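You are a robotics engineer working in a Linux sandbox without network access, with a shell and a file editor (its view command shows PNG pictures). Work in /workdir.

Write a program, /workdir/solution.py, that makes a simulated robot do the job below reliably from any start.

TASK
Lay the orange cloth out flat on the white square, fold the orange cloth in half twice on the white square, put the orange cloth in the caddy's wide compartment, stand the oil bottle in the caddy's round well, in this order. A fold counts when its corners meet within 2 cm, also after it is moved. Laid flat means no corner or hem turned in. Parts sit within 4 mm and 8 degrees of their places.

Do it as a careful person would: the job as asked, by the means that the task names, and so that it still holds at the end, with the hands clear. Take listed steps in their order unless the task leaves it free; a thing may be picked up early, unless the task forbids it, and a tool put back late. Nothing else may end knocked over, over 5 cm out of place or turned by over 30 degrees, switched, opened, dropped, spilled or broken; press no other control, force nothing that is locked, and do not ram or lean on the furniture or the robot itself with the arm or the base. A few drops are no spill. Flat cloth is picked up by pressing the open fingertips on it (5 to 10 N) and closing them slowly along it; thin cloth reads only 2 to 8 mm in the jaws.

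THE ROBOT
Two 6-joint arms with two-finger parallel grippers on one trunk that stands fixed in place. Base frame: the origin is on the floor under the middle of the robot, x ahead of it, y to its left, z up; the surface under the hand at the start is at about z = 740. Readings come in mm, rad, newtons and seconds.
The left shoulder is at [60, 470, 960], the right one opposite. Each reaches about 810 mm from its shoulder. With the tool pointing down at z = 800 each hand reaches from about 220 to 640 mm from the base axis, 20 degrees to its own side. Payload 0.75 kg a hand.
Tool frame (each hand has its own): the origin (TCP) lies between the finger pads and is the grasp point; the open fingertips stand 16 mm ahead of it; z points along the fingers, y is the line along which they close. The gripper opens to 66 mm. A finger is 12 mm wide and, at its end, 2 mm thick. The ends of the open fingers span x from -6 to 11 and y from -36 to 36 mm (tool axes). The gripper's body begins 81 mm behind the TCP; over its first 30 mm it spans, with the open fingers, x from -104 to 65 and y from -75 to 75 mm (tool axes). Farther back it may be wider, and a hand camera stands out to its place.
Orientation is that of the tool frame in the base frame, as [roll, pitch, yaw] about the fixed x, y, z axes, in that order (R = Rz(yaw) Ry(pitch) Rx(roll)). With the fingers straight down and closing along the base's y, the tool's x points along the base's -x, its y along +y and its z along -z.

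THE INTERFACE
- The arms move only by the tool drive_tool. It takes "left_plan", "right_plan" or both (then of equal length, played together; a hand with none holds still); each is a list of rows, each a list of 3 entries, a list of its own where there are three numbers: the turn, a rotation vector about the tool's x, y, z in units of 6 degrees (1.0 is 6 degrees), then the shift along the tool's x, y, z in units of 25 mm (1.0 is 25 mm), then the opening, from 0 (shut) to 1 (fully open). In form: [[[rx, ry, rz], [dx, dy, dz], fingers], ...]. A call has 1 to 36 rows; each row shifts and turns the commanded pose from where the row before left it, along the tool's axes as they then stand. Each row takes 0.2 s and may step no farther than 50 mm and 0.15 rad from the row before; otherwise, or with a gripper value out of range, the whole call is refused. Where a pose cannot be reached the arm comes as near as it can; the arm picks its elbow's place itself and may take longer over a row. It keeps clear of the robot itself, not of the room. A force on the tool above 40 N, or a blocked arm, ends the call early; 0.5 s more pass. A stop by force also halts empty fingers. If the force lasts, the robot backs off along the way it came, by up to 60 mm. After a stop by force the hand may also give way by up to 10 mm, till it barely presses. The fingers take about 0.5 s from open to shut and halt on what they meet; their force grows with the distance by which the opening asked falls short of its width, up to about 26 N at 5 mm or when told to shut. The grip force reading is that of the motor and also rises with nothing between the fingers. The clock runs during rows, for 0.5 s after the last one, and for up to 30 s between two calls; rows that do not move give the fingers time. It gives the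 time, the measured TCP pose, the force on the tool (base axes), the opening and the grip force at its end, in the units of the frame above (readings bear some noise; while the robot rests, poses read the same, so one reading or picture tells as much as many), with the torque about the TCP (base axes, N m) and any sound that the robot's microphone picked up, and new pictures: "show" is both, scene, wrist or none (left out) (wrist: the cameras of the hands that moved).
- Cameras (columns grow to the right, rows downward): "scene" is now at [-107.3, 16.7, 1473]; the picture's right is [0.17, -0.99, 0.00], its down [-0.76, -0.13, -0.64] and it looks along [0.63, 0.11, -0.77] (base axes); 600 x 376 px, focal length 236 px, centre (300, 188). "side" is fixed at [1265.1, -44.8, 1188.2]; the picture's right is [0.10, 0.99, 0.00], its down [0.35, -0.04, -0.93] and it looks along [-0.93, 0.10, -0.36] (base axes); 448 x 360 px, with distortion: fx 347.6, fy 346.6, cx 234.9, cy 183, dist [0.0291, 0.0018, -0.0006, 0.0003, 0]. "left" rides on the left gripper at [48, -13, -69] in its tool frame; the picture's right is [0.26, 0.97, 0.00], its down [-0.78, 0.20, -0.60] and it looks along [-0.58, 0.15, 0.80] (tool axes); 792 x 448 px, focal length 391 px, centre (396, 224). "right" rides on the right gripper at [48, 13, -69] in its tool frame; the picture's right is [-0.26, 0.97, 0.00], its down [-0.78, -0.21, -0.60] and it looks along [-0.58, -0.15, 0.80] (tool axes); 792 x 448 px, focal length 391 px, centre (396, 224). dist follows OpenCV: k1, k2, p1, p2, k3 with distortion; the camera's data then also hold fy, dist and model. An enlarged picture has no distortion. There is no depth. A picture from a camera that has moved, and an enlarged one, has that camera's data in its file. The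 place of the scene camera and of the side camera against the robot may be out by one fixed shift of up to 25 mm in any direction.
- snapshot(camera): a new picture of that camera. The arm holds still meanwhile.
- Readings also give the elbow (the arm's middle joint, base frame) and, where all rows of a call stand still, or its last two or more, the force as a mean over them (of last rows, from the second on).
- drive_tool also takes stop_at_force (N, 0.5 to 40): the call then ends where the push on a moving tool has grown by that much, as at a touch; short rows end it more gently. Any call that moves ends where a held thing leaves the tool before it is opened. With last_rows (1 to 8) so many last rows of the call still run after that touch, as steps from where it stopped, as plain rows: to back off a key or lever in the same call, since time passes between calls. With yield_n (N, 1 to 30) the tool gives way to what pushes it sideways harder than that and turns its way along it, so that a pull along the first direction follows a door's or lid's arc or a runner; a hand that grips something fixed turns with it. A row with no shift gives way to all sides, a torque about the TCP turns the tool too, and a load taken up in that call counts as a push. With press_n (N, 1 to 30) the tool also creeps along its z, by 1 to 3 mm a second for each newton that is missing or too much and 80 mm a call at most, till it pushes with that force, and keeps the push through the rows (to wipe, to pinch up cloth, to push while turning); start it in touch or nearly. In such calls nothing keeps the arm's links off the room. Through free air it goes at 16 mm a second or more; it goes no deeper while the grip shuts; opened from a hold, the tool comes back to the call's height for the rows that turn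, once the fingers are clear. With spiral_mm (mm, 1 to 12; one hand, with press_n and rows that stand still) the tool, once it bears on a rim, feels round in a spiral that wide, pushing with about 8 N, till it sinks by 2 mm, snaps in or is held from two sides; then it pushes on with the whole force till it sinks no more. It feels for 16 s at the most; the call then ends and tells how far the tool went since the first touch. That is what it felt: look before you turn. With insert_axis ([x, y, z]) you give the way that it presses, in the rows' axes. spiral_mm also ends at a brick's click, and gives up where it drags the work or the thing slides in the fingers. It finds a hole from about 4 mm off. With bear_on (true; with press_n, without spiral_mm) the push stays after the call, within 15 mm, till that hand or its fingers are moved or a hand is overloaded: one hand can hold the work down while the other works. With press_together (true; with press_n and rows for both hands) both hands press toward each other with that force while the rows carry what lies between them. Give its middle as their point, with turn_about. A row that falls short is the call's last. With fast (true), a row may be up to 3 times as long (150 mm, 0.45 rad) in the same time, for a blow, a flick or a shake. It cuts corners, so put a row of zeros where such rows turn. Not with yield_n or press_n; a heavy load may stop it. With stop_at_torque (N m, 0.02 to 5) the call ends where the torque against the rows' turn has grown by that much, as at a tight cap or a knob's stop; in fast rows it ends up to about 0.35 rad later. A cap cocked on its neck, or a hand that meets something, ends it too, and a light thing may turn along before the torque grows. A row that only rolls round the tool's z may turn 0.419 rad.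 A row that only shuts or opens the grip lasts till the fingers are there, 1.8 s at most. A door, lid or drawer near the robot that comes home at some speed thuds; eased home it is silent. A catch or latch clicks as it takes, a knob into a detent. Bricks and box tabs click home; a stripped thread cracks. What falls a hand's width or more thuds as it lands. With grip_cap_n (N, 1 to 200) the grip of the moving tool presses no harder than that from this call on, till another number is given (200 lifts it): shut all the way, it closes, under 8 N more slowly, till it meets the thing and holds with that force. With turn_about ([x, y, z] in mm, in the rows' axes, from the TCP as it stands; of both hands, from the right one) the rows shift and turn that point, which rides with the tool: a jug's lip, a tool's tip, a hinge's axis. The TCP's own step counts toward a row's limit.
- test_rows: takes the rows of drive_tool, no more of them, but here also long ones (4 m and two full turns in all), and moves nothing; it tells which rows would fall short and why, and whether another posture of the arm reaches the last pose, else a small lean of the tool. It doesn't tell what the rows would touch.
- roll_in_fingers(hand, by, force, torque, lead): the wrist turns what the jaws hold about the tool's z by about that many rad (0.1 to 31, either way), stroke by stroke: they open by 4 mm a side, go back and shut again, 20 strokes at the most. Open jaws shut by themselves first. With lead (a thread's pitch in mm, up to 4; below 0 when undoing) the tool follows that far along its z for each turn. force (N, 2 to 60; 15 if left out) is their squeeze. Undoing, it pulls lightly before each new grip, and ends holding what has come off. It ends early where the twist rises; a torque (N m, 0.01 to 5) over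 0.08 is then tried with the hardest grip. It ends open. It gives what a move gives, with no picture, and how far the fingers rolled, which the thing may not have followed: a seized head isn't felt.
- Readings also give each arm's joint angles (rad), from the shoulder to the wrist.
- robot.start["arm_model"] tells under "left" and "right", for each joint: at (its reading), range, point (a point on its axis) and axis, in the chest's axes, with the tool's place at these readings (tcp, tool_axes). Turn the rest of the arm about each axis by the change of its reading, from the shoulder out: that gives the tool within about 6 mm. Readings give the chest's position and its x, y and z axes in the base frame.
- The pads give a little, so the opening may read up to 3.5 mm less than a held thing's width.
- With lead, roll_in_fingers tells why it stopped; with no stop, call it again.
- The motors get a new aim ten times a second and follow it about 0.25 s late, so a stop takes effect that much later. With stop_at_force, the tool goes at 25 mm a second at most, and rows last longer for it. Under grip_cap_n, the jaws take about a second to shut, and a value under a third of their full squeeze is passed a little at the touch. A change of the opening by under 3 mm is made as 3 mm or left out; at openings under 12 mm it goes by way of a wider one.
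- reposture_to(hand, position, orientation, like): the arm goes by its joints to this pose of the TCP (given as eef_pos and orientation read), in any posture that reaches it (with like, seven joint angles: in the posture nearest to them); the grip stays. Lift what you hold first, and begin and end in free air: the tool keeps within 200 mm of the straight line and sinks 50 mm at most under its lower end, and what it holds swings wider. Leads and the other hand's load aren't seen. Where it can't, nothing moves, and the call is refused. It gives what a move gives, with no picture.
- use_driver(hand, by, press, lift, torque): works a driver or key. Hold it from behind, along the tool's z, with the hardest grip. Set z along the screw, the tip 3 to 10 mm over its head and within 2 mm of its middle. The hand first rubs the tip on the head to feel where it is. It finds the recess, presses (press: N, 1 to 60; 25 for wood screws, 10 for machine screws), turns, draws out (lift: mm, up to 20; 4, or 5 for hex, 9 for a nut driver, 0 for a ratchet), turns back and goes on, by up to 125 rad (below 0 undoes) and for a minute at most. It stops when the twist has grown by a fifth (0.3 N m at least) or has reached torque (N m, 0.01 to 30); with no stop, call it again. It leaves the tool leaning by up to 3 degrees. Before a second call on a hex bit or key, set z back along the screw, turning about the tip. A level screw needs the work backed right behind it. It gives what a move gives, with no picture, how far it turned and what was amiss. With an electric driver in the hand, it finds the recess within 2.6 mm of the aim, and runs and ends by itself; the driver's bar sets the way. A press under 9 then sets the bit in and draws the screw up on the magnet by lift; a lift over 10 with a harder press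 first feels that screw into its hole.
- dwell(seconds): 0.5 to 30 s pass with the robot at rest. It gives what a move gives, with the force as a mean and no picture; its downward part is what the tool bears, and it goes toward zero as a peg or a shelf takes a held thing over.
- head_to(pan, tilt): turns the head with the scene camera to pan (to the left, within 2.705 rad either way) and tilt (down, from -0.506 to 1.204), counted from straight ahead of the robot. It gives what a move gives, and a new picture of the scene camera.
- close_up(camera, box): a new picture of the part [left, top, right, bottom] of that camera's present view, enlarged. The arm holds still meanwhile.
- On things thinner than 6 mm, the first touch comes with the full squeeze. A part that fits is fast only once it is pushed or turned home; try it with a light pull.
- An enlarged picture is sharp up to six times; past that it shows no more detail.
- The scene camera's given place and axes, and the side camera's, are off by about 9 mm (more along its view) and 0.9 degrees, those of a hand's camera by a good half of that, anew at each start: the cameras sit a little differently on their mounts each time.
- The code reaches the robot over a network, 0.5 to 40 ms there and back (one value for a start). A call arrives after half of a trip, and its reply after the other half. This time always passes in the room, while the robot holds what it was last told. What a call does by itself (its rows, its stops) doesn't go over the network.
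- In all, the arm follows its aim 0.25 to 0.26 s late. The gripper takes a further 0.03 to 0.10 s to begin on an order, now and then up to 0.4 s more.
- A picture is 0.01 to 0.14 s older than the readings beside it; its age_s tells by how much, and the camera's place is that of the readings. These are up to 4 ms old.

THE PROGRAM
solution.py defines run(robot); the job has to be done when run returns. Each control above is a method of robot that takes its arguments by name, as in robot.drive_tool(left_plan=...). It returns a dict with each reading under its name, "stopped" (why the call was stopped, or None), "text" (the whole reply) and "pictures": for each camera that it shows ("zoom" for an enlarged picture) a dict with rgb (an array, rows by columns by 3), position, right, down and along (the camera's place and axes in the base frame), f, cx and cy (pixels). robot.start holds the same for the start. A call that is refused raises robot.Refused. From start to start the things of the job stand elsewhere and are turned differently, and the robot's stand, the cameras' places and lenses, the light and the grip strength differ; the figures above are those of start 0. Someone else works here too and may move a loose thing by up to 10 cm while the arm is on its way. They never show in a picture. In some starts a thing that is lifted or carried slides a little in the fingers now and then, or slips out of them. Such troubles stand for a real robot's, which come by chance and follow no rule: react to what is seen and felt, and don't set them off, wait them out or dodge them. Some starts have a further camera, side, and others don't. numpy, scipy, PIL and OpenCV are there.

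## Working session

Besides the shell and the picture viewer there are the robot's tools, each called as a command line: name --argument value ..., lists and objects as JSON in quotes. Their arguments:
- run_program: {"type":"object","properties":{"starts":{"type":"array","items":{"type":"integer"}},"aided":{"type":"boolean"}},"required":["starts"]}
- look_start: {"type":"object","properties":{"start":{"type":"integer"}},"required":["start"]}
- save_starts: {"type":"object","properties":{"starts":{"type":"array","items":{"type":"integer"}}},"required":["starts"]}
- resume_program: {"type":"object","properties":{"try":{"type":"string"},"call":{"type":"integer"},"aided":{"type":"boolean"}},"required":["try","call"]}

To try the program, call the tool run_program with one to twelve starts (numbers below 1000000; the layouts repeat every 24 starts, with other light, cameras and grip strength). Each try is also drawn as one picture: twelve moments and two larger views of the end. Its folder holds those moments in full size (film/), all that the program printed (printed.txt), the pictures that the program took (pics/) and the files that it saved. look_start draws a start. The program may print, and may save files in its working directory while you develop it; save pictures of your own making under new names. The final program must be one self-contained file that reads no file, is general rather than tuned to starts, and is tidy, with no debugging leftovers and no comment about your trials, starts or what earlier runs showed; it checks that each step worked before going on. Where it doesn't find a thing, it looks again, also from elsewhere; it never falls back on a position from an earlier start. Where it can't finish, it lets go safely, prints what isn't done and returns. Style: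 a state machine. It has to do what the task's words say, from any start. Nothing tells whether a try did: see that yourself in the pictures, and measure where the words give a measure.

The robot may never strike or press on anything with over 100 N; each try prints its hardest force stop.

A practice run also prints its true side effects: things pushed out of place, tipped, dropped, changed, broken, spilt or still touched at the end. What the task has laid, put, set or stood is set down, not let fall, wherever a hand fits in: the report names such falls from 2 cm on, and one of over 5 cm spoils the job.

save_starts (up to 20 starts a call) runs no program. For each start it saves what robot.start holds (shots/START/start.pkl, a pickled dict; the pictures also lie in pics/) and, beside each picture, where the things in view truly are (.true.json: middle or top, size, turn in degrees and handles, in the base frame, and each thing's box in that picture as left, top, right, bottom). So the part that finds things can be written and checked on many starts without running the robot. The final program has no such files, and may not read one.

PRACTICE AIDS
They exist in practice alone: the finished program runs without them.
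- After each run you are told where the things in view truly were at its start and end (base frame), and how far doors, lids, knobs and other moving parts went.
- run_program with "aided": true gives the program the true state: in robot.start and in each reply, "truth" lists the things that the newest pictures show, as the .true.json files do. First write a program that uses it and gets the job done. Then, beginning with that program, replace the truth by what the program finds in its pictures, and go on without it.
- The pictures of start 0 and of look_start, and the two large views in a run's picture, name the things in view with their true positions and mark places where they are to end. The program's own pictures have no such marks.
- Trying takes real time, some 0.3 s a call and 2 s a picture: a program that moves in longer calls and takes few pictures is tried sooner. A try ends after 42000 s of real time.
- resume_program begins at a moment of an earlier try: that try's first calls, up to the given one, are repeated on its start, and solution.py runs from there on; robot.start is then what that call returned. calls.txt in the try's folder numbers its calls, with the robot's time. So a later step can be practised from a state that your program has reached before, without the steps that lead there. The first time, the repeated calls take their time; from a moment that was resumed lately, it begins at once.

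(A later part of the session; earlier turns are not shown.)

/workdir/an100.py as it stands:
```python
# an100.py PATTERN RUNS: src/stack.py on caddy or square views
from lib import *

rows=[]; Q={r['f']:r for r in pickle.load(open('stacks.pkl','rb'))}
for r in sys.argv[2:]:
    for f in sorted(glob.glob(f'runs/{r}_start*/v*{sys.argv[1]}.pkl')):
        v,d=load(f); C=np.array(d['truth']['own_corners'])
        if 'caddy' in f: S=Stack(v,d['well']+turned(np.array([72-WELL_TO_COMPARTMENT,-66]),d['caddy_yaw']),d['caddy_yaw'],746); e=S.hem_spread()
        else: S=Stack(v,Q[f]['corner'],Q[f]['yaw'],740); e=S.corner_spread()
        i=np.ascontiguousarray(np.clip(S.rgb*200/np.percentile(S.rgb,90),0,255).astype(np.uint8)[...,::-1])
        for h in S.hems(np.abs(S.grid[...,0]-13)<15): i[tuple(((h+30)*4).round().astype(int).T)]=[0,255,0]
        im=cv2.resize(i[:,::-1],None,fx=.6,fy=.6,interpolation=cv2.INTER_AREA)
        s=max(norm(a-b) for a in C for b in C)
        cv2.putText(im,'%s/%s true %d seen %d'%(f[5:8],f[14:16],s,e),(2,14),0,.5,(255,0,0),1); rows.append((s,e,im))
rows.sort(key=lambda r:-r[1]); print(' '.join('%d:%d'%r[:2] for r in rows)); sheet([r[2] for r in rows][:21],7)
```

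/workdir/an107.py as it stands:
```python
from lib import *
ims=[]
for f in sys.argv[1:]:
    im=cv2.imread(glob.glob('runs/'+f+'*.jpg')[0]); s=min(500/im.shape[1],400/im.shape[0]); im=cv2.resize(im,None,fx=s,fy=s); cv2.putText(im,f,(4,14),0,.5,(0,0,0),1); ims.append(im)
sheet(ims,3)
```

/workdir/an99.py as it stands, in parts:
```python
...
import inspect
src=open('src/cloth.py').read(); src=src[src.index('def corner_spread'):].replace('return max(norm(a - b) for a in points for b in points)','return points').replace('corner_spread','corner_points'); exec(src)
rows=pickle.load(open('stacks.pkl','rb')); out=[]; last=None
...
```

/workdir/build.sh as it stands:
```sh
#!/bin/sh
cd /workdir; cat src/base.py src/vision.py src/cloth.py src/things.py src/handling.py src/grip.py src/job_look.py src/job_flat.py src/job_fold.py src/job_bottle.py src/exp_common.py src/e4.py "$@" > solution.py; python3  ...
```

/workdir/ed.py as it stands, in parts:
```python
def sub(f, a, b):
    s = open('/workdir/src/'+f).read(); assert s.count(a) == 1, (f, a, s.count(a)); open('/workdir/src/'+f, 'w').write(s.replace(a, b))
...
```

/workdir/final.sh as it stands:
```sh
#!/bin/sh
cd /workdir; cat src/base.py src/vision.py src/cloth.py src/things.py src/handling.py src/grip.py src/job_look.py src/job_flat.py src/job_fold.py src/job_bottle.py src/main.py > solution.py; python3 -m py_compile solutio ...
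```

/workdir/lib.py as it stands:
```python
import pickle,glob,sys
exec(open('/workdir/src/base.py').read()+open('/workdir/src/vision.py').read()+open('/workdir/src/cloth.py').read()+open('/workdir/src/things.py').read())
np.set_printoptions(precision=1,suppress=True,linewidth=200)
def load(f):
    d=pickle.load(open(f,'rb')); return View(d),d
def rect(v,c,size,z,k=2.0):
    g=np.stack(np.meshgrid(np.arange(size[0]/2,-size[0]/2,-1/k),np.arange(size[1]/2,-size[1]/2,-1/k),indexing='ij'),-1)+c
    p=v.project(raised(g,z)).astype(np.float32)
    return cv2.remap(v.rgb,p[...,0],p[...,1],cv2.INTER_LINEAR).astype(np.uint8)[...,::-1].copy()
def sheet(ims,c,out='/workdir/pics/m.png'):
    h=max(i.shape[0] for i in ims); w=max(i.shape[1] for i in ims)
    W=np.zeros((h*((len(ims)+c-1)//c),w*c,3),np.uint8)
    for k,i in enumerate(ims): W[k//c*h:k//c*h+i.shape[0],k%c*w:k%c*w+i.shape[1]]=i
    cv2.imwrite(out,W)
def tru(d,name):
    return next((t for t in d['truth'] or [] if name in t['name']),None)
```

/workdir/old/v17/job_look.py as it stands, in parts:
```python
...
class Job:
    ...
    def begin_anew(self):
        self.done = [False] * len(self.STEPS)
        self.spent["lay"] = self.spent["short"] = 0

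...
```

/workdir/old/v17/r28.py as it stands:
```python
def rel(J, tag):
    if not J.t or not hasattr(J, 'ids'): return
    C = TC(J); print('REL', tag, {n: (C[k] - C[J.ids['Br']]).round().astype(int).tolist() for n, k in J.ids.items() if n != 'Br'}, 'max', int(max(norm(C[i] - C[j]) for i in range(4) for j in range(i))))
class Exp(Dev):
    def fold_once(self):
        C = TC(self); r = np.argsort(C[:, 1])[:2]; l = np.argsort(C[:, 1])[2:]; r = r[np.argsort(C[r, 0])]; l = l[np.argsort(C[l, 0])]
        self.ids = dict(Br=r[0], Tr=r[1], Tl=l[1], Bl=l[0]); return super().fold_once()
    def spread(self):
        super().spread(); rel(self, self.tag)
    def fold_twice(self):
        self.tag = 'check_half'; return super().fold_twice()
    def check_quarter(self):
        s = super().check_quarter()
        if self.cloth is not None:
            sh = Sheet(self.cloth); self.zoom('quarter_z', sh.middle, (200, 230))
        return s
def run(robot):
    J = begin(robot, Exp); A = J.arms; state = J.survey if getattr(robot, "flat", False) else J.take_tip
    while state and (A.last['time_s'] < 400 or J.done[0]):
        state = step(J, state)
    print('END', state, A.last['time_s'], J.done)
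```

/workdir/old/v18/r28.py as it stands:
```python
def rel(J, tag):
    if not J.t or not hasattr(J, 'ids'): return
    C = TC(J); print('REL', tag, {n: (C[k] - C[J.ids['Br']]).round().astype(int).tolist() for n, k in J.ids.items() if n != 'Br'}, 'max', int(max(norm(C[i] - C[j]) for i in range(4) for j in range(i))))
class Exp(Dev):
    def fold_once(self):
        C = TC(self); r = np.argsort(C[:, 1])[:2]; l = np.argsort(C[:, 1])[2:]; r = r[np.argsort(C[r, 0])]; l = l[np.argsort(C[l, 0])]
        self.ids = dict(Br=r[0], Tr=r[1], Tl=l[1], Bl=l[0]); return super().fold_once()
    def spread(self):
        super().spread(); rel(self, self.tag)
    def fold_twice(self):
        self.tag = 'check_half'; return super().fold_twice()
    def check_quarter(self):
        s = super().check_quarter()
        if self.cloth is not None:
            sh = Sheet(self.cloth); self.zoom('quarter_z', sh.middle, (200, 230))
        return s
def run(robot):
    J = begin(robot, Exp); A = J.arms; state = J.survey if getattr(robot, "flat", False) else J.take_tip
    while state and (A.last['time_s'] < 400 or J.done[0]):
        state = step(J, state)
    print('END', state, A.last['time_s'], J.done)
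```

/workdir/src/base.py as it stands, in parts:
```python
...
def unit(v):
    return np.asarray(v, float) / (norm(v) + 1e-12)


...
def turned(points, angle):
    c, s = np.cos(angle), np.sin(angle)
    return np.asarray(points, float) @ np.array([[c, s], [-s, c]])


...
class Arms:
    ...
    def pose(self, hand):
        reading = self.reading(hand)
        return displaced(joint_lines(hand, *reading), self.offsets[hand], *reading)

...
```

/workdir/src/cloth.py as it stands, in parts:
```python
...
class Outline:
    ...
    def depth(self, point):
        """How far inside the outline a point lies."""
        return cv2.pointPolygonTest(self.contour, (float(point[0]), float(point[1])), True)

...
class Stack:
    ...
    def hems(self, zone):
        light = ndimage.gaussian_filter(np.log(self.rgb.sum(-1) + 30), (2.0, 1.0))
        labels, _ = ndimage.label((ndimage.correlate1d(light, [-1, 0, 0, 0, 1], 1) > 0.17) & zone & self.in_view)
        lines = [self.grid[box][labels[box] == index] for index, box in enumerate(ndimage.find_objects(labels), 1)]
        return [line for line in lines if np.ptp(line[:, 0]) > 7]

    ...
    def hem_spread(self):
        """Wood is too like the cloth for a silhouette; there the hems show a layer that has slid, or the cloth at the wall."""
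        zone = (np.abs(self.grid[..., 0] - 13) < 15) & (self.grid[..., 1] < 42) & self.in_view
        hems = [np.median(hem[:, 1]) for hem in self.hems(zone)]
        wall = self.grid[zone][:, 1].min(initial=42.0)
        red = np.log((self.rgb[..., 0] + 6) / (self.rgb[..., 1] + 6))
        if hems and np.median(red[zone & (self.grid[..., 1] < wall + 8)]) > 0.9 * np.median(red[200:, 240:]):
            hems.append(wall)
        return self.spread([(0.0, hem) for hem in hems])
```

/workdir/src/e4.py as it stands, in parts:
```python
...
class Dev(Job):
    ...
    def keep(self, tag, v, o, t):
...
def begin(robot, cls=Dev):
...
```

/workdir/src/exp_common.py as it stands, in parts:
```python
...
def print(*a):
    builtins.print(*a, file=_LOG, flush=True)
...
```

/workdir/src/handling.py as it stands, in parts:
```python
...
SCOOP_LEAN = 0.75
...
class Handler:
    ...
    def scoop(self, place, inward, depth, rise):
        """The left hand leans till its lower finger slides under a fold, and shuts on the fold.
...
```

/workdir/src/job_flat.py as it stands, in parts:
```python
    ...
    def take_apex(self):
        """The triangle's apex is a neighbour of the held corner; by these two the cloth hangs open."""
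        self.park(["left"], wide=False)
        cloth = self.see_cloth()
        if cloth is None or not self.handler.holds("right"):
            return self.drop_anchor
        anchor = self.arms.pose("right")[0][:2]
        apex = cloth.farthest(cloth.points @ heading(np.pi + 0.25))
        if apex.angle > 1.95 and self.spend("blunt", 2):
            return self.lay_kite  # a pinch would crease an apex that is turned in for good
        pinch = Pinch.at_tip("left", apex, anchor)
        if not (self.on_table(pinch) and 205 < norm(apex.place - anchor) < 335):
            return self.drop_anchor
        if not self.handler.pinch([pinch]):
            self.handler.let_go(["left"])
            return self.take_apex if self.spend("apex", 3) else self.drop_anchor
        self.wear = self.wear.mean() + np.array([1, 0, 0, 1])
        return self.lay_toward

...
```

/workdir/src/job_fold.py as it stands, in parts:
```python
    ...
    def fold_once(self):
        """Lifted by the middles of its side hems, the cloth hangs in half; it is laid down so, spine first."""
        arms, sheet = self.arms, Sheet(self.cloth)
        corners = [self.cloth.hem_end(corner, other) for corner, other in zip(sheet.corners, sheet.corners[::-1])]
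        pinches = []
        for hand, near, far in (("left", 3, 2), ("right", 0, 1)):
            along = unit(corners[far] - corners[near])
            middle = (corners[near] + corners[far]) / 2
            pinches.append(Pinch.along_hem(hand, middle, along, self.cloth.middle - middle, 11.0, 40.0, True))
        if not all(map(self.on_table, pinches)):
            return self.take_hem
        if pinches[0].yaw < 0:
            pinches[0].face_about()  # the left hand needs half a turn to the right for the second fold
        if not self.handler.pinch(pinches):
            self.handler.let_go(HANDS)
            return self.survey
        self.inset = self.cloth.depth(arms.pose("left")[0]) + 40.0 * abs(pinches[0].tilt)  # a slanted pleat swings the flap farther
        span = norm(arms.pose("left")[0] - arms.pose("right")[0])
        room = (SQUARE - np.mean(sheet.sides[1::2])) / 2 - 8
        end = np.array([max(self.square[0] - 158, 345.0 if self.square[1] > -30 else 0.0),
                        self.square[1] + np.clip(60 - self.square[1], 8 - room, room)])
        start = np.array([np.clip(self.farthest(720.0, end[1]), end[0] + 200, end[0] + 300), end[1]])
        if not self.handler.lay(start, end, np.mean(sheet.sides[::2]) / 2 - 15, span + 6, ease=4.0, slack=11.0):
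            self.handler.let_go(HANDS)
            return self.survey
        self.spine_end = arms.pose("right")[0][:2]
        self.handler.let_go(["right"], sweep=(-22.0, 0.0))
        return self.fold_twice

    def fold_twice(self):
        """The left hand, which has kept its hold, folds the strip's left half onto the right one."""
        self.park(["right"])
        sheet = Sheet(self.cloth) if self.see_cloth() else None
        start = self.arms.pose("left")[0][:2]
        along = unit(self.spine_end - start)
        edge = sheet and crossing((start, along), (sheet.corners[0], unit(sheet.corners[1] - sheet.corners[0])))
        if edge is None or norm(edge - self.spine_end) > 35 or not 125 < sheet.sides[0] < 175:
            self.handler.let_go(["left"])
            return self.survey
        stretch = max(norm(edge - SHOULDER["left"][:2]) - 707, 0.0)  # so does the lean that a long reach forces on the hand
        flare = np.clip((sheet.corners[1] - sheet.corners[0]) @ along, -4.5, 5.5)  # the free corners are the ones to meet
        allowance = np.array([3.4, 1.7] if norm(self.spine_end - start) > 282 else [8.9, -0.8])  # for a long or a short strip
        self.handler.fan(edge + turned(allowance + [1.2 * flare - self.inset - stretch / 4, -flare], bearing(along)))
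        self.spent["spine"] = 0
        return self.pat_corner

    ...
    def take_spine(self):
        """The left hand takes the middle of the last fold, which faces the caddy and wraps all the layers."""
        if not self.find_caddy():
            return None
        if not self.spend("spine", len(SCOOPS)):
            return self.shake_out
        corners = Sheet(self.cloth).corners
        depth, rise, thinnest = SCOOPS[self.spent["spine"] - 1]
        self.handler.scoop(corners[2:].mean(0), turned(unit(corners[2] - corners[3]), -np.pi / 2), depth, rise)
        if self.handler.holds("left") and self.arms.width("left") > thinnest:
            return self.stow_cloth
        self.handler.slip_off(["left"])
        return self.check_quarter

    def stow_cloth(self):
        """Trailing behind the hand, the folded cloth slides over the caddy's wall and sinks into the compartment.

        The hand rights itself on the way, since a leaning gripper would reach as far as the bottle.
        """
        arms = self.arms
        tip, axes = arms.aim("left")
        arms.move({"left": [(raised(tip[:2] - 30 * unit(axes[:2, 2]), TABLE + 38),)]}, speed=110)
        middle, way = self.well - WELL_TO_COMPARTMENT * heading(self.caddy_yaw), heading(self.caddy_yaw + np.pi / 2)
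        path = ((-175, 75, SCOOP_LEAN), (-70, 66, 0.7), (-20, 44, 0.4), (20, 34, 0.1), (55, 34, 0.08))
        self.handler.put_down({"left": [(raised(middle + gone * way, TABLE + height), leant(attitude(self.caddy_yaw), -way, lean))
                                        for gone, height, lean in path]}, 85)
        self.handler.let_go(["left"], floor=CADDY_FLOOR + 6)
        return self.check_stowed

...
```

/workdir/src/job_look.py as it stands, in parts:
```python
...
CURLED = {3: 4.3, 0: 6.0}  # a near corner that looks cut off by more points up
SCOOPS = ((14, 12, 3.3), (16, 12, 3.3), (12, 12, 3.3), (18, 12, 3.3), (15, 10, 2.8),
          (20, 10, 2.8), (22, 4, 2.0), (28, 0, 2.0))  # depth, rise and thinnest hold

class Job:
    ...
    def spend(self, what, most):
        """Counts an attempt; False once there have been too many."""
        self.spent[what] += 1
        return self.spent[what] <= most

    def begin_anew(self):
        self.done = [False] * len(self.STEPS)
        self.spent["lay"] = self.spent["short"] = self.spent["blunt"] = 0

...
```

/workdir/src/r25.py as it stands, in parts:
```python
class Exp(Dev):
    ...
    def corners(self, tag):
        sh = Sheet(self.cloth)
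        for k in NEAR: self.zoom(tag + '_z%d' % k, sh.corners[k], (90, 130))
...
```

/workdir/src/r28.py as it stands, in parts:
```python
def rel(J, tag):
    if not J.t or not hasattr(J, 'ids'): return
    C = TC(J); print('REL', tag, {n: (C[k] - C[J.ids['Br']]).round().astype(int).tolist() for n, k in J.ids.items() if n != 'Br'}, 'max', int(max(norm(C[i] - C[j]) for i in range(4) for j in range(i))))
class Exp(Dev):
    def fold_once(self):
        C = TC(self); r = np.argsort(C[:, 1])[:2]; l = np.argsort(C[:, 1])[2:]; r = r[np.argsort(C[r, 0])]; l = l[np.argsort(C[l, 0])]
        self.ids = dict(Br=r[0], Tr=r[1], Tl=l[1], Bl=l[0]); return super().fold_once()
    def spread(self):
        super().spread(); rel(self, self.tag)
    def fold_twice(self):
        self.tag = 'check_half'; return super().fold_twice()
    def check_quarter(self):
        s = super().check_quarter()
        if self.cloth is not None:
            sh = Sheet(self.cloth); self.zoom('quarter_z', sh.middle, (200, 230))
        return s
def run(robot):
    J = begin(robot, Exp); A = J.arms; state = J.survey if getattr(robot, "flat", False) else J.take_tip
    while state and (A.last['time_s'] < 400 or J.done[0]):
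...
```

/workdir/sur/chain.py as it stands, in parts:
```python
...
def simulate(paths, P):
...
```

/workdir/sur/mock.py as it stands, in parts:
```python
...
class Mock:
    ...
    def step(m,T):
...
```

View /workdir/pics/m.png

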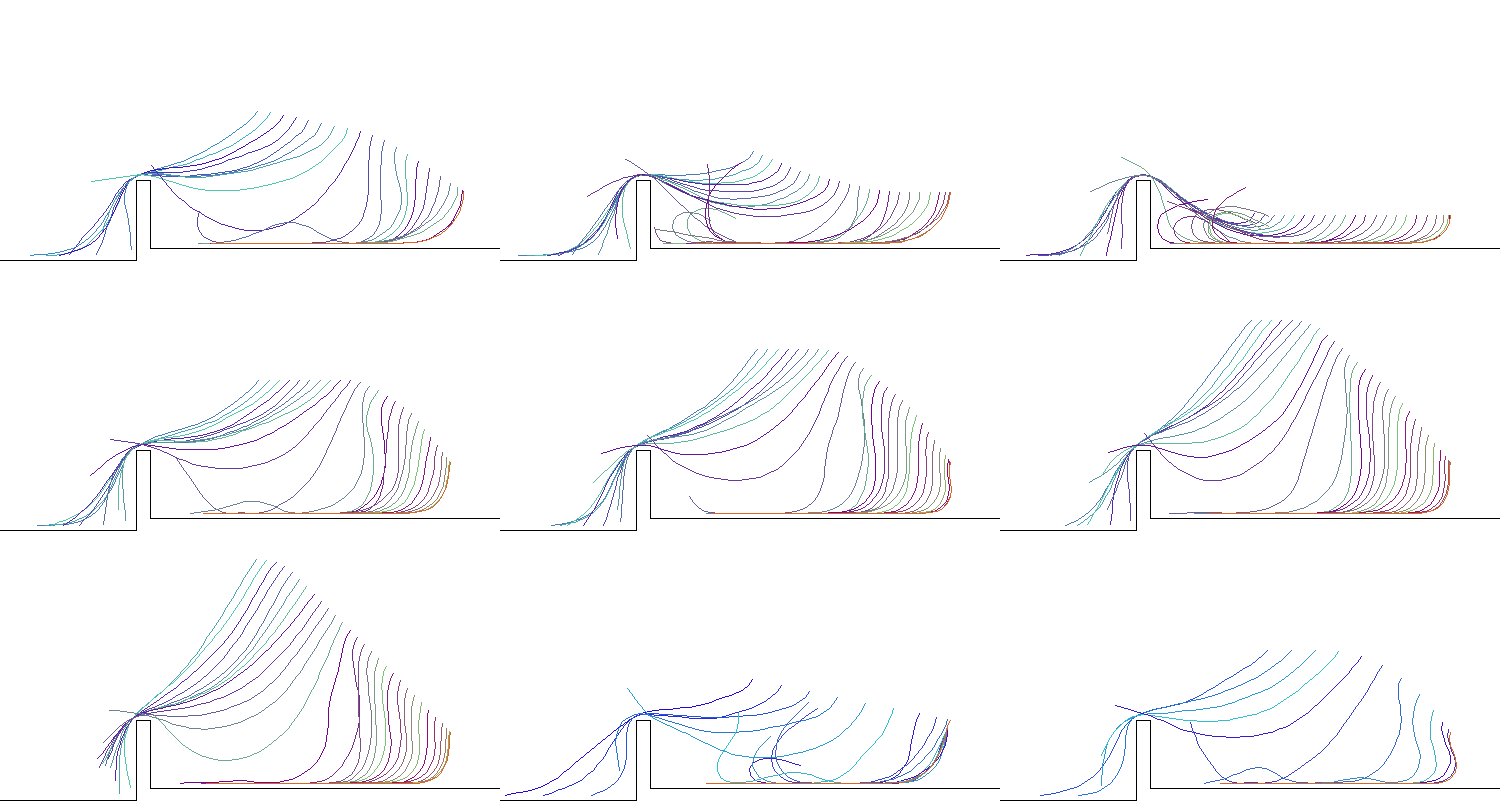

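```bash
cd /workdir && cat > an108.py <<'E'
# stow effect: shift of Tr, Tl, Bl against Br at the lift and from the lift to the end
import re,glob,sys,numpy as np,itertools
for r in sys.argv[1:]:
  out=[]
  for D in sorted(glob.glob(f'runs/{r}_start*/')):
    L=open(D+'log.txt').read()
    for m in re.finditer('## stow_cloth',L):
        i=m.start()
        if 'REL check_stowed' not in L[i:]: continue
        a=re.findall(r'REL check_quarter (\{.*?\}) max (\d+)',L[:i])[-1]; q=np.array([[0,0,0]]+[eval(a[0])[k] for k in('Tr','Tl','Bl')],float)
        lk=lambda t,s:[np.array(eval(x),float) for x in re.findall(r'LOOK \d+ %s [^\[]*(\[\[.*?\]\])'%t,s)]
        Q=lk('check_quarter',L[:i])[-1]; o=list(min(itertools.permutations(range(4)),key=lambda o:abs(Q[list(o)]-Q[o[0]]-q).sum()))
        Hg=lk('hang',L[i:]); E=lk('check_stowed',L[i:])[0][o]; Q=Q[o]
        if not Hg: continue
        Hg=Hg[0][o]; e=(E-E[1])-(Hg-Hg[1]); out.append('%d/%d/%d'%(e[0,1],e[2,1],e[3,1]))
  print(r,' '.join(out))
E
python3 an108.py 045 050 056 057 058 060 061 062 063 064 066
```

```text
045 -2/4/3 3/1/2 -1/-6/2 4/3/5 4/7/6 1/2/6 4/5/5 1/4/4 2/7/5 3/5/-1 3/1/7 -2/4/6
050 -1/-2/-1 3/0/-3 -1/-5/-2 5/5/4 4/2/4 2/-11/-7 -1/-3/-5 2/0/-7
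056 3/-64/-74 -2/0/10 1/-3/45 2/2/-6 1/-6/-2 -1/-4/-4 0/-3/-1 3/3/-4 -2/4/4 -2/-3/-1 0/-5/-1
057 2/1/-3 2/2/-1 2/2/-2 2/3/2 0/-1/-5 1/-1/2 0/-4/5 4/0/-3 0/2/-2 -9/-5/-8 -1/9/8
058 
060 1/0/-1 3/2/-1 2/-1/3 5/4/5 -1/-1/-70 0/1/2 -2/-2/-2 -1/3/3 -1/-1/-2 4/8/12
061 1/0/0 -32/10/9 -14/0/4 1/0/0 2/3/5 -3/2/0 -2/-4/-1 2/3/-1 2/4/2
062 1/3/0 -2/3/4 -1/1/-2 1/6/7 -36/3/2
063 1/4/0 -17/2/3 2/6/7 0/4/1 1/3/1 2/1/-1 -14/2/3 -4/-2/1 0/3/2 -2/5/3 3/3/-1
064 3/-2/-1 -12/4/-1 -1/5/3 -3/8/9 3/5/10 1/3/1 0/-8/1 -1/-2/3 -3/2/79 1/6/3 1/4/6
066 -2/36/69 -2/2/1 -15/3/1 2/-2/-6 -2/-4/-2 0/0/-4 2/5/2 -1/-2/-3 -3/-1/0 1/-2/-5
```

```bash
cd /workdir && grep -H 'REL check_stowed' runs/0{45,50,56,57,60}_start*/log.txt | awk '$NF>30' | sort -u | cut -c1-160; python3 an107.py $(cd runs; for d in $(grep -H 'REL check_stowed' 0{45,50,56,57,60}_start*/log.txt | awk '$NF>50' | cut -d/ -f1 | sort -u); do ls $d/a*_stowed.jpg | grep -v check | sed 's/_stowed.jpg//'; done)
```

```text
runs/045_start28/log.txt:REL check_stowed {'Tr': [7, 1, -1], 'Tl': [20, 27, -1], 'Bl': [20, 46, 2]} max 50
runs/056_start24/log.txt:REL check_stowed {'Tr': [1, 2, 6], 'Tl': [-21, -13, 0], 'Bl': [-31, -3, 19]} max 36
runs/056_start25/log.txt:REL check_stowed {'Tr': [3, 12, 2], 'Tl': [-14, -14, 0], 'Bl': [1, 20, 21]} max 42
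runs/056_start26/log.txt:REL check_stowed {'Tr': [2, -4, 2], 'Tl': [-12, -6, 2], 'Bl': [-4, 43, 18]} max 52
runs/060_start59/log.txt:REL check_stowed {'Tr': [0, 1, 4], 'Tl': [1, -2, 5], 'Bl': [15, 26, 16]} max 34
```

View /workdir/pics/m.png

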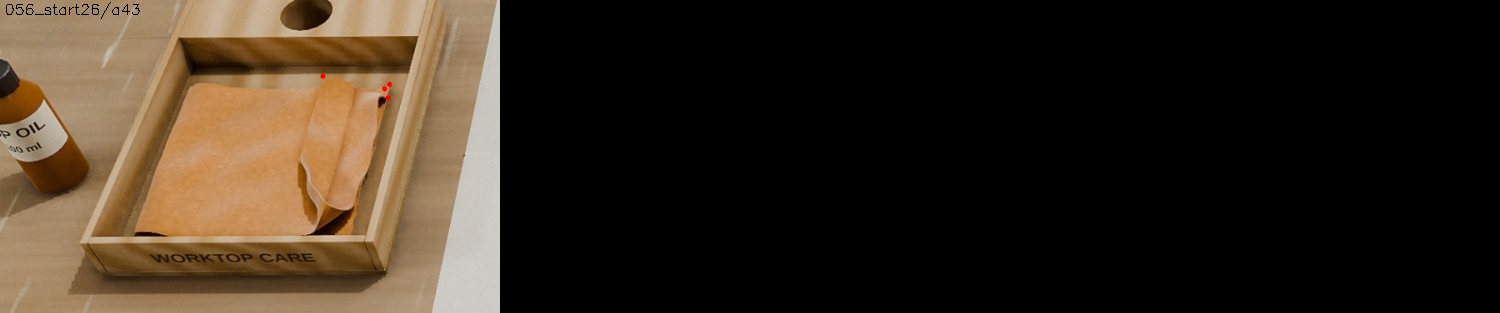

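```bash
cd /workdir && cat > sur/chain2.py <<'E'
from chain import *
P=list(itertools.product((7,9,12,16),(.25,.6),(1.,4)))
paths={'old':([(-150,75,.75),(-40,75,.6),(20,62,.3),(62,34,.08)],110),
 'a85':([(-150,75,.75),(-40,85,.7),(20,85,.5),(55,34,.08)],100),
 'a95':([(-150,75,.75),(-40,95,.7),(10,95,.5),(55,34,.08)],100),
 'a105':([(-150,75,.75),(-40,105,.7),(0,105,.5),(55,34,.08)],100),
 'b95':([(-150,75,.75),(-60,75,.7),(10,95,.5),(55,34,.08)],100),
 'b105':([(-150,75,.75),(-60,75,.7),(5,105,.5),(55,34,.08)],100),
 'c95':([(-150,75,.75),(-40,95,.5),(10,95,.2),(55,34,.08)],100),
 'a95f':([(-150,75,.75),(-40,95,.7),(10,95,.5),(55,34,.08)],150)}
top,film,idx=simulate(list(paths.values()),P); print(P)
for k,t in zip(paths,top): print('%8s'%k,' '.join('%3d'%x for x in t))
E
cd sur && python3 chain2.py
```

```text
[(7, 0.25, 1.0), (7, 0.25, 4), (7, 0.6, 1.0), (7, 0.6, 4), (9, 0.25, 1.0), (9, 0.25, 4), (9, 0.6, 1.0), (9, 0.6, 4), (12, 0.25, 1.0), (12, 0.25, 4), (12, 0.6, 1.0), (12, 0.6, 4), (16, 0.25, 1.0), (16, 0.25, 4), (16, 0.6, 1.0), (16, 0.6, 4)]
     old 179 179 180 180 179 179 179 179 179 101 150  88  96  77  78  62
     a85 180 180  71  66  96  72  73  61  63  55  52  49  48  49  42  40
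     a95 180  78  69  59  72  63  60  56  53  49  42  45  43  43  50  37
    a105  88  69  61  49  66  59  53  44  53  51  45  42  38  36  38  37
     b95 180  79  65  60  80  64  55  54  49  49  47  48  40  38  39  31
    b105  82  68  56  52  69  53  47  47  42  43  33  39  32  37  35  35
     c95 180  78  69  59  74  64  56  56  52  50  48  43  46  41  52  38
    a95f 113  76 180  62  74  63  67  50  68  45  51  39  41  35  40  40
```

```bash
cd /workdir && for d in 066_start90 066_start84 066_start95 066_start85 066_start92 066_start94 064_start83; do grep -A1 '## fold_once' runs/$d/log.txt | grep PINCH | cut -c1-200; done; grep 'sheet sides' runs/06[3-6]_start*/log.txt | awk '{print}' | grep -E 'sides \[1[3-8][0-9][. ]+[0-9]* +1[3-8]' | sed -E 's/.*runs\/(.*)\/log.*sides \[([^]]*)\].*mid \[([^]]*)\]/\2 \3/' | awk '{printf "%d ", $5-($1+$3)/4+190}'
```

```text
  PINCH [('l', [567.0, 148.0], 'yaw 1.54 tilt -0.24 askew 0.00 op 40', 126), ('r', [556.0, -139.0], 'yaw 1.56 tilt 0.18 askew 0.00 op 40', 131)]
  PINCH [('l', [581.0, 141.0], 'yaw 1.65 tilt -0.34 askew 0.10 op 40', 134), ('r', [571.0, -129.0], 'yaw 1.52 tilt 0.32 askew 0.00 op 40', 137)]
  PINCH [('l', [578.0, 141.0], 'yaw 1.63 tilt -0.32 askew 0.11 op 40', 136), ('r', [569.0, -133.0], 'yaw 1.52 tilt 0.28 askew 0.00 op 40', 139)]
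  PINCH [('l', [553.0, 136.0], 'yaw 1.57 tilt -0.16 askew 0.00 op 40', 130), ('r', [557.0, -145.0], 'yaw 1.57 tilt 0.16 askew 0.00 op 40', 124)]
  PINCH [('l', [571.0, 140.0], 'yaw 1.61 tilt -0.28 askew 0.00 op 40', 136), ('r', [577.0, -131.0], 'yaw 1.50 tilt 0.36 askew 0.10 op 40', 139)]
  PINCH [('l', [570.0, 152.0], 'yaw 1.58 tilt -0.24 askew 0.00 op 40', 126), ('r', [572.0, -142.0], 'yaw 1.57 tilt 0.30 askew 0.00 op 40', 131)]
  PINCH [('l', [542.0, 122.0], 'yaw 1.60 tilt -0.14 askew 0.00 op 40', 125), ('r', [543.0, -161.0], 'yaw 1.61 tilt 0.00 askew 0.00 op 40', 124)]
  PINCH [('l', [526.0, 169.0], 'yaw 1.57 tilt -0.00 askew 0.00 op 40', 139), ('r', [526.0, -102.0], 'yaw 1.59 tilt 0.14 askew 0.00 op 40', 137)]
  PINCH [('l', [482.0, 144.0], 'yaw 1.55 tilt -0.00 askew 0.00 op 40', 137), ('r', [478.0, -125.0], 'yaw 1.53 tilt 0.00 askew 0.00 op 40', 139)]
  PINCH [('l', [485.0, 142.0], 'yaw 1.58 tilt -0.00 askew 0.00 op 40', 128), ('r', [486.0, -142.0], 'yaw 1.59 tilt 0.00 askew 0.00 op 40', 125)]
  PINCH [('l', [495.0, 71.0], 'yaw 1.51 tilt -0.10 askew 0.00 op 40', 128), ('r', [487.0, -216.0], 'yaw 1.55 tilt 0.00 askew 0.00 op 40', 129)]
64 20 11 9 8 12 64 65 18 10 75 76 100 104 11 11 13 11 11 10 11 9 60 19 20 19 20 8 7 6 5 11 63 20 19 10 75 110 113 10 10 9 10 9 10 8 9 11 11 11 10 10 9 6 16 19 114 113 112 11 11 15 11 12 12 11 11 9 16 118 16 16 12 11 12 14 18 -1 109 110 110 110 110 110 110 110 12 12 13 16 15 12 18 9 8 7 111 11 12 9 10 
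```

```bash
cd /workdir && cat ed.py && python3 - <<'E'
from ed import *
sub('job_flat.py','''        if apex.angle > 1.95 and self.spend("blunt", 2):
            return self.lay_kite  # a pinch would crease an apex that is turned in for good
''','')
sub('job_look.py','self.spent["lay"] = self.spent["short"] = self.spent["blunt"] = 0','self.spent["lay"] = self.spent["short"] = 0')
sub('job_fold.py','''self.cloth.depth(arms.pose("left")[0]) + 40.0 * abs(pinches[0].tilt)  # a slanted pleat swings the flap farther''','''self.cloth.depth(arms.pose("left")[0])''')
sub('job_fold.py','# so does the lean that a long reach forces on the hand','# a long reach leans the hand, and the flap swings farther')
sub('job_fold.py','''((-175, 75, SCOOP_LEAN), (-70, 66, 0.7), (-20, 44, 0.4), (20, 34, 0.1), (55, 34, 0.08))''','''((-175, 75, SCOOP_LEAN), (-60, 82, 0.7), (10, 95, 0.4), (55, 34, 0.08))''')
sub('job_fold.py','in path]}, 85)','in path]}, 100)')
sub('job_fold.py','''        The hand rights itself on the way, since''','''        The hand stays high till the end has left the wall, which would else whip over and fold forward.
        It rights itself on the way, since''')
sub('job_fold.py','''        depth, rise, thinnest = SCOOPS[self.spent["spine"] - 1]
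        self.handler.scoop(corners[2:].mean(0), turned(unit(corners[2] - corners[3]), -np.pi / 2), depth, rise)''','''        aside, depth, rise, thinnest = SCOOPS[self.spent["spine"] - 1]
        along = unit(corners[2] - corners[3])
        self.handler.scoop(corners[2:].mean(0) + aside * along, turned(along, -np.pi / 2), depth, rise)''')
sub('job_look.py','''SCOOPS = ((14, 12, 3.3), (16, 12, 3.3), (12, 12, 3.3), (18, 12, 3.3), (15, 10, 2.8),
          (20, 10, 2.8), (22, 4, 2.0), (28, 0, 2.0))  # depth, rise and thinnest hold''','''SCOOPS = ((0, 14, 12, 3.3), (-8, 17, 12, 3.3), (8, 15, 11, 3.3), (-16, 19, 11, 3.3), (14, 20, 10, 2.8),
          (0, 23, 9, 2.8), (-8, 22, 4, 2.0), (0, 28, 0, 2.0))  # place along the fold, depth, rise and thinnest hold''')
sub('cloth.py','for hem in self.hems(zone)]','for hem in self.hems(zone) if hem[-1, 0] > 24]')
E
python3 an100.py caddy_w0 062 063 064 066; cat an91.py | head -30; python3 an91.py 061 062 063 064 065 066 | tail -30 | cut -c1-200
```

```text
def sub(f, a, b):
    s = open('/workdir/src/'+f).read(); assert s.count(a) == 1, (f, a, s.count(a)); open('/workdir/src/'+f, 'w').write(s.replace(a, b))
def cut(f, a, b, new=''):
    s = open('/workdir/src/'+f).read(); i = s.index(a); j = s.index(b, i) if b else len(s); open('/workdir/src/'+f, 'w').write(s[:i] + new + s[j:])
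79:23 27:21 16:19 22:19 12:18 10:14 14:12 9:11 14:11 13:11 15:10 23:9 12:8 7:8 17:8 8:7 16:7 15:7 10:7 9:7 15:7 7:7 21:7 9:7 9:7 6:7 20:7 8:7 18:7 82:7 13:7 12:7 10:7 10:0 26:0 9:0 11:0
# every scoop: depth, rise, width
import re,glob,sys,numpy as np
for r in sys.argv[1:]:
  for D in sorted(glob.glob(f'runs/{r}_start*/')):
    L=open(D+'log.txt').read(); out=[]
    for part in L.split('## take_spine')[1:]:
        part=part.split('##')[0]; sc=[l for l in part.split('\n') if l.startswith('  scoop')]
        if len(sc)<4: continue
        P=[np.array(re.search(r'l \[(.*?)\]',l).group(1).split(),float) for l in sc]; top=re.search(r', (\d+)\.0\) real',part)
        out.append('(%d,%d)%s z%d'%(P[0][1]-P[1][1]-14,P[2][2]-P[1][2],sc[-1].split('w')[-1],P[1][2]-740))
    if out: print(r,D[14:-1],'top',top and int(top.group(1))-740,' '.join(out))
064 72 top 21 (21,8)6.1 z17
064 73 top 17 (22,7)2.7 z18 (20,7)4.2 z18 (25,5)2.7 z18 (20,1)4.3 z17
064 74 top 20 (22,7)3.1 z16 (20,7)4.2 z16 (25,5)4.2 z17 (20,3)4.3 z15
064 75 top 21 (23,7)11.0 z17
064 76 top 22 (22,11)8.4 z16
064 77 top 21 (24,8)3.5 z17 (15,8)5.1 z17
064 78 top 24 (19,7)9.4 z17
064 79 top 16 (16,6)6.1 z17
064 80 top 18 (22,6)6.3 z16
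064 81 top 18 (22,6)3.5 z15 (15,7)3.2 z15 (24,4)2.9 z16 (22,2)3.2 z14 (22,1)2.9 z13 (24,0)2.9 z12
064 83 top 20 (21,9)3.1 z16 (21,8)3.1 z17 (26,4)4.0 z17 (21,2)7.3 z16
065 61 top 19 (19,9)4.1 z16 (15,9)3.4 z15
065 62 top 16 (16,9)3.8 z16
065 63 top 21 (17,9)2.7 z17 (21,10)4.8 z17 (15,7)5.0 z16
065 64 top 22 (18,9)4.1 z15
065 65 top 22 (17,10)3.8 z17 (13,7)4.4 z16
065 66 top 18 (16,8)3.5 z17
065 67 top 18 (17,9)3.6 z17 (16,8)3.2 z16 (17,9)5.0 z16
065 68 top 16 (17,10)3.5 z17
065 69 top 22 (17,9)3.7 z17
065 70 top 20 (16,9)4.2 z16 (10,7)4.2 z16
065 71 top 17 (14,7)8.6 z17
066 86 top 17 (16,10)5.7 z18
066 87 top 16 (18,10)5.3 z16 (18,10)0.0 z16 (21,10)0.0 z17 (14,10)0.0 z17 (21,10)0.0 z18 (18,8)0.0 z17 (23,9)0.0 z18 (25,1)4.4 z16
066 88 top 19 (18,9)0.0 z17 (19,10)1.4 z16 (16,10)3.7 z16
066 89 top 22 (15,9)4.1 z16
066 91 top 16 (15,10)3.5 z17
066 92 top 21 (12,6)2.9 z15 (13,6)3.2 z15 (9,7)4.9 z14
066 93 top 17 (19,9)6.1 z17
066 94 top 15 (16,8)5.1 z15 (15,9)4.8 z15
```

```bash
cd /workdir && cat > src/r47.py <<'E'
class Exp5(Exp):
    def look_beside(self, hand, corner, yaw, floor, back, height):
        cu = self.eyes.close_up
        def spy(*a):
            v = cu(*a); self.keep('corner_w0' if hand == 'right' else 'caddy_w0', v, None, self.t); return v
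        self.eyes.close_up = spy
        try: return super().look_beside(hand, corner, yaw, floor, back, height)
        finally: self.eyes.close_up = cu
    def judge_fold(self, spread):
        print('   SEEN', spread); self.done[1] = True; return False
    def check_quarter(self):
        return Dev.check_quarter(self)
    def take_bottle(self):
        return None
def run(robot):
    J = begin(robot, Exp5); A = J.arms; state = J.survey if getattr(robot, "flat", False) else J.take_tip
    while state and (A.last['time_s'] < 300 or J.done[0]):
        state = step(J, state)
    print('END', state, A.last['time_s'], J.done)
E
./build.sh src/r28.py src/r47.py && timeout 280 python3 sur/mock.py 3 flat >/dev/null 2>&1; tail -5 sur/out3/log.txt | cut -c1-200; grep -c take_spine sur/out3/log.txt
```

```text
  lay<take_tail            t=308.4 | l [ 275.  175. 1002.] lag[0. 0. 0.] F[0 0 0] w2.0 | r [ 275.  -163.1 1002. ] lag[ 0.  0. -0.] F[0 0 0] w2.0
LOOK 36 hang None [[270, 83, 952], [275, -161, 1003], [220, 92, 835], [302, 198, 935]] (0.37, 1003) real 121
   hand->corners {'left': [105, 336, 194, 76], 'right': [251, 2, 310, 368]}
  put_down<lay             t=311.3 | l [610. 175. 748.] lag[-0.  0. -0.] F[0 0 0] w2.0 | r [ 610.  -163.1  748.3] lag[-0.  0. -0.] F[0 0 0] w2.0
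END <bound method Job.take_apex of <sol.Exp5 object at 0x7f9005a7c6e0>> 313.19999999999277 [False, False, False, False]
14
```

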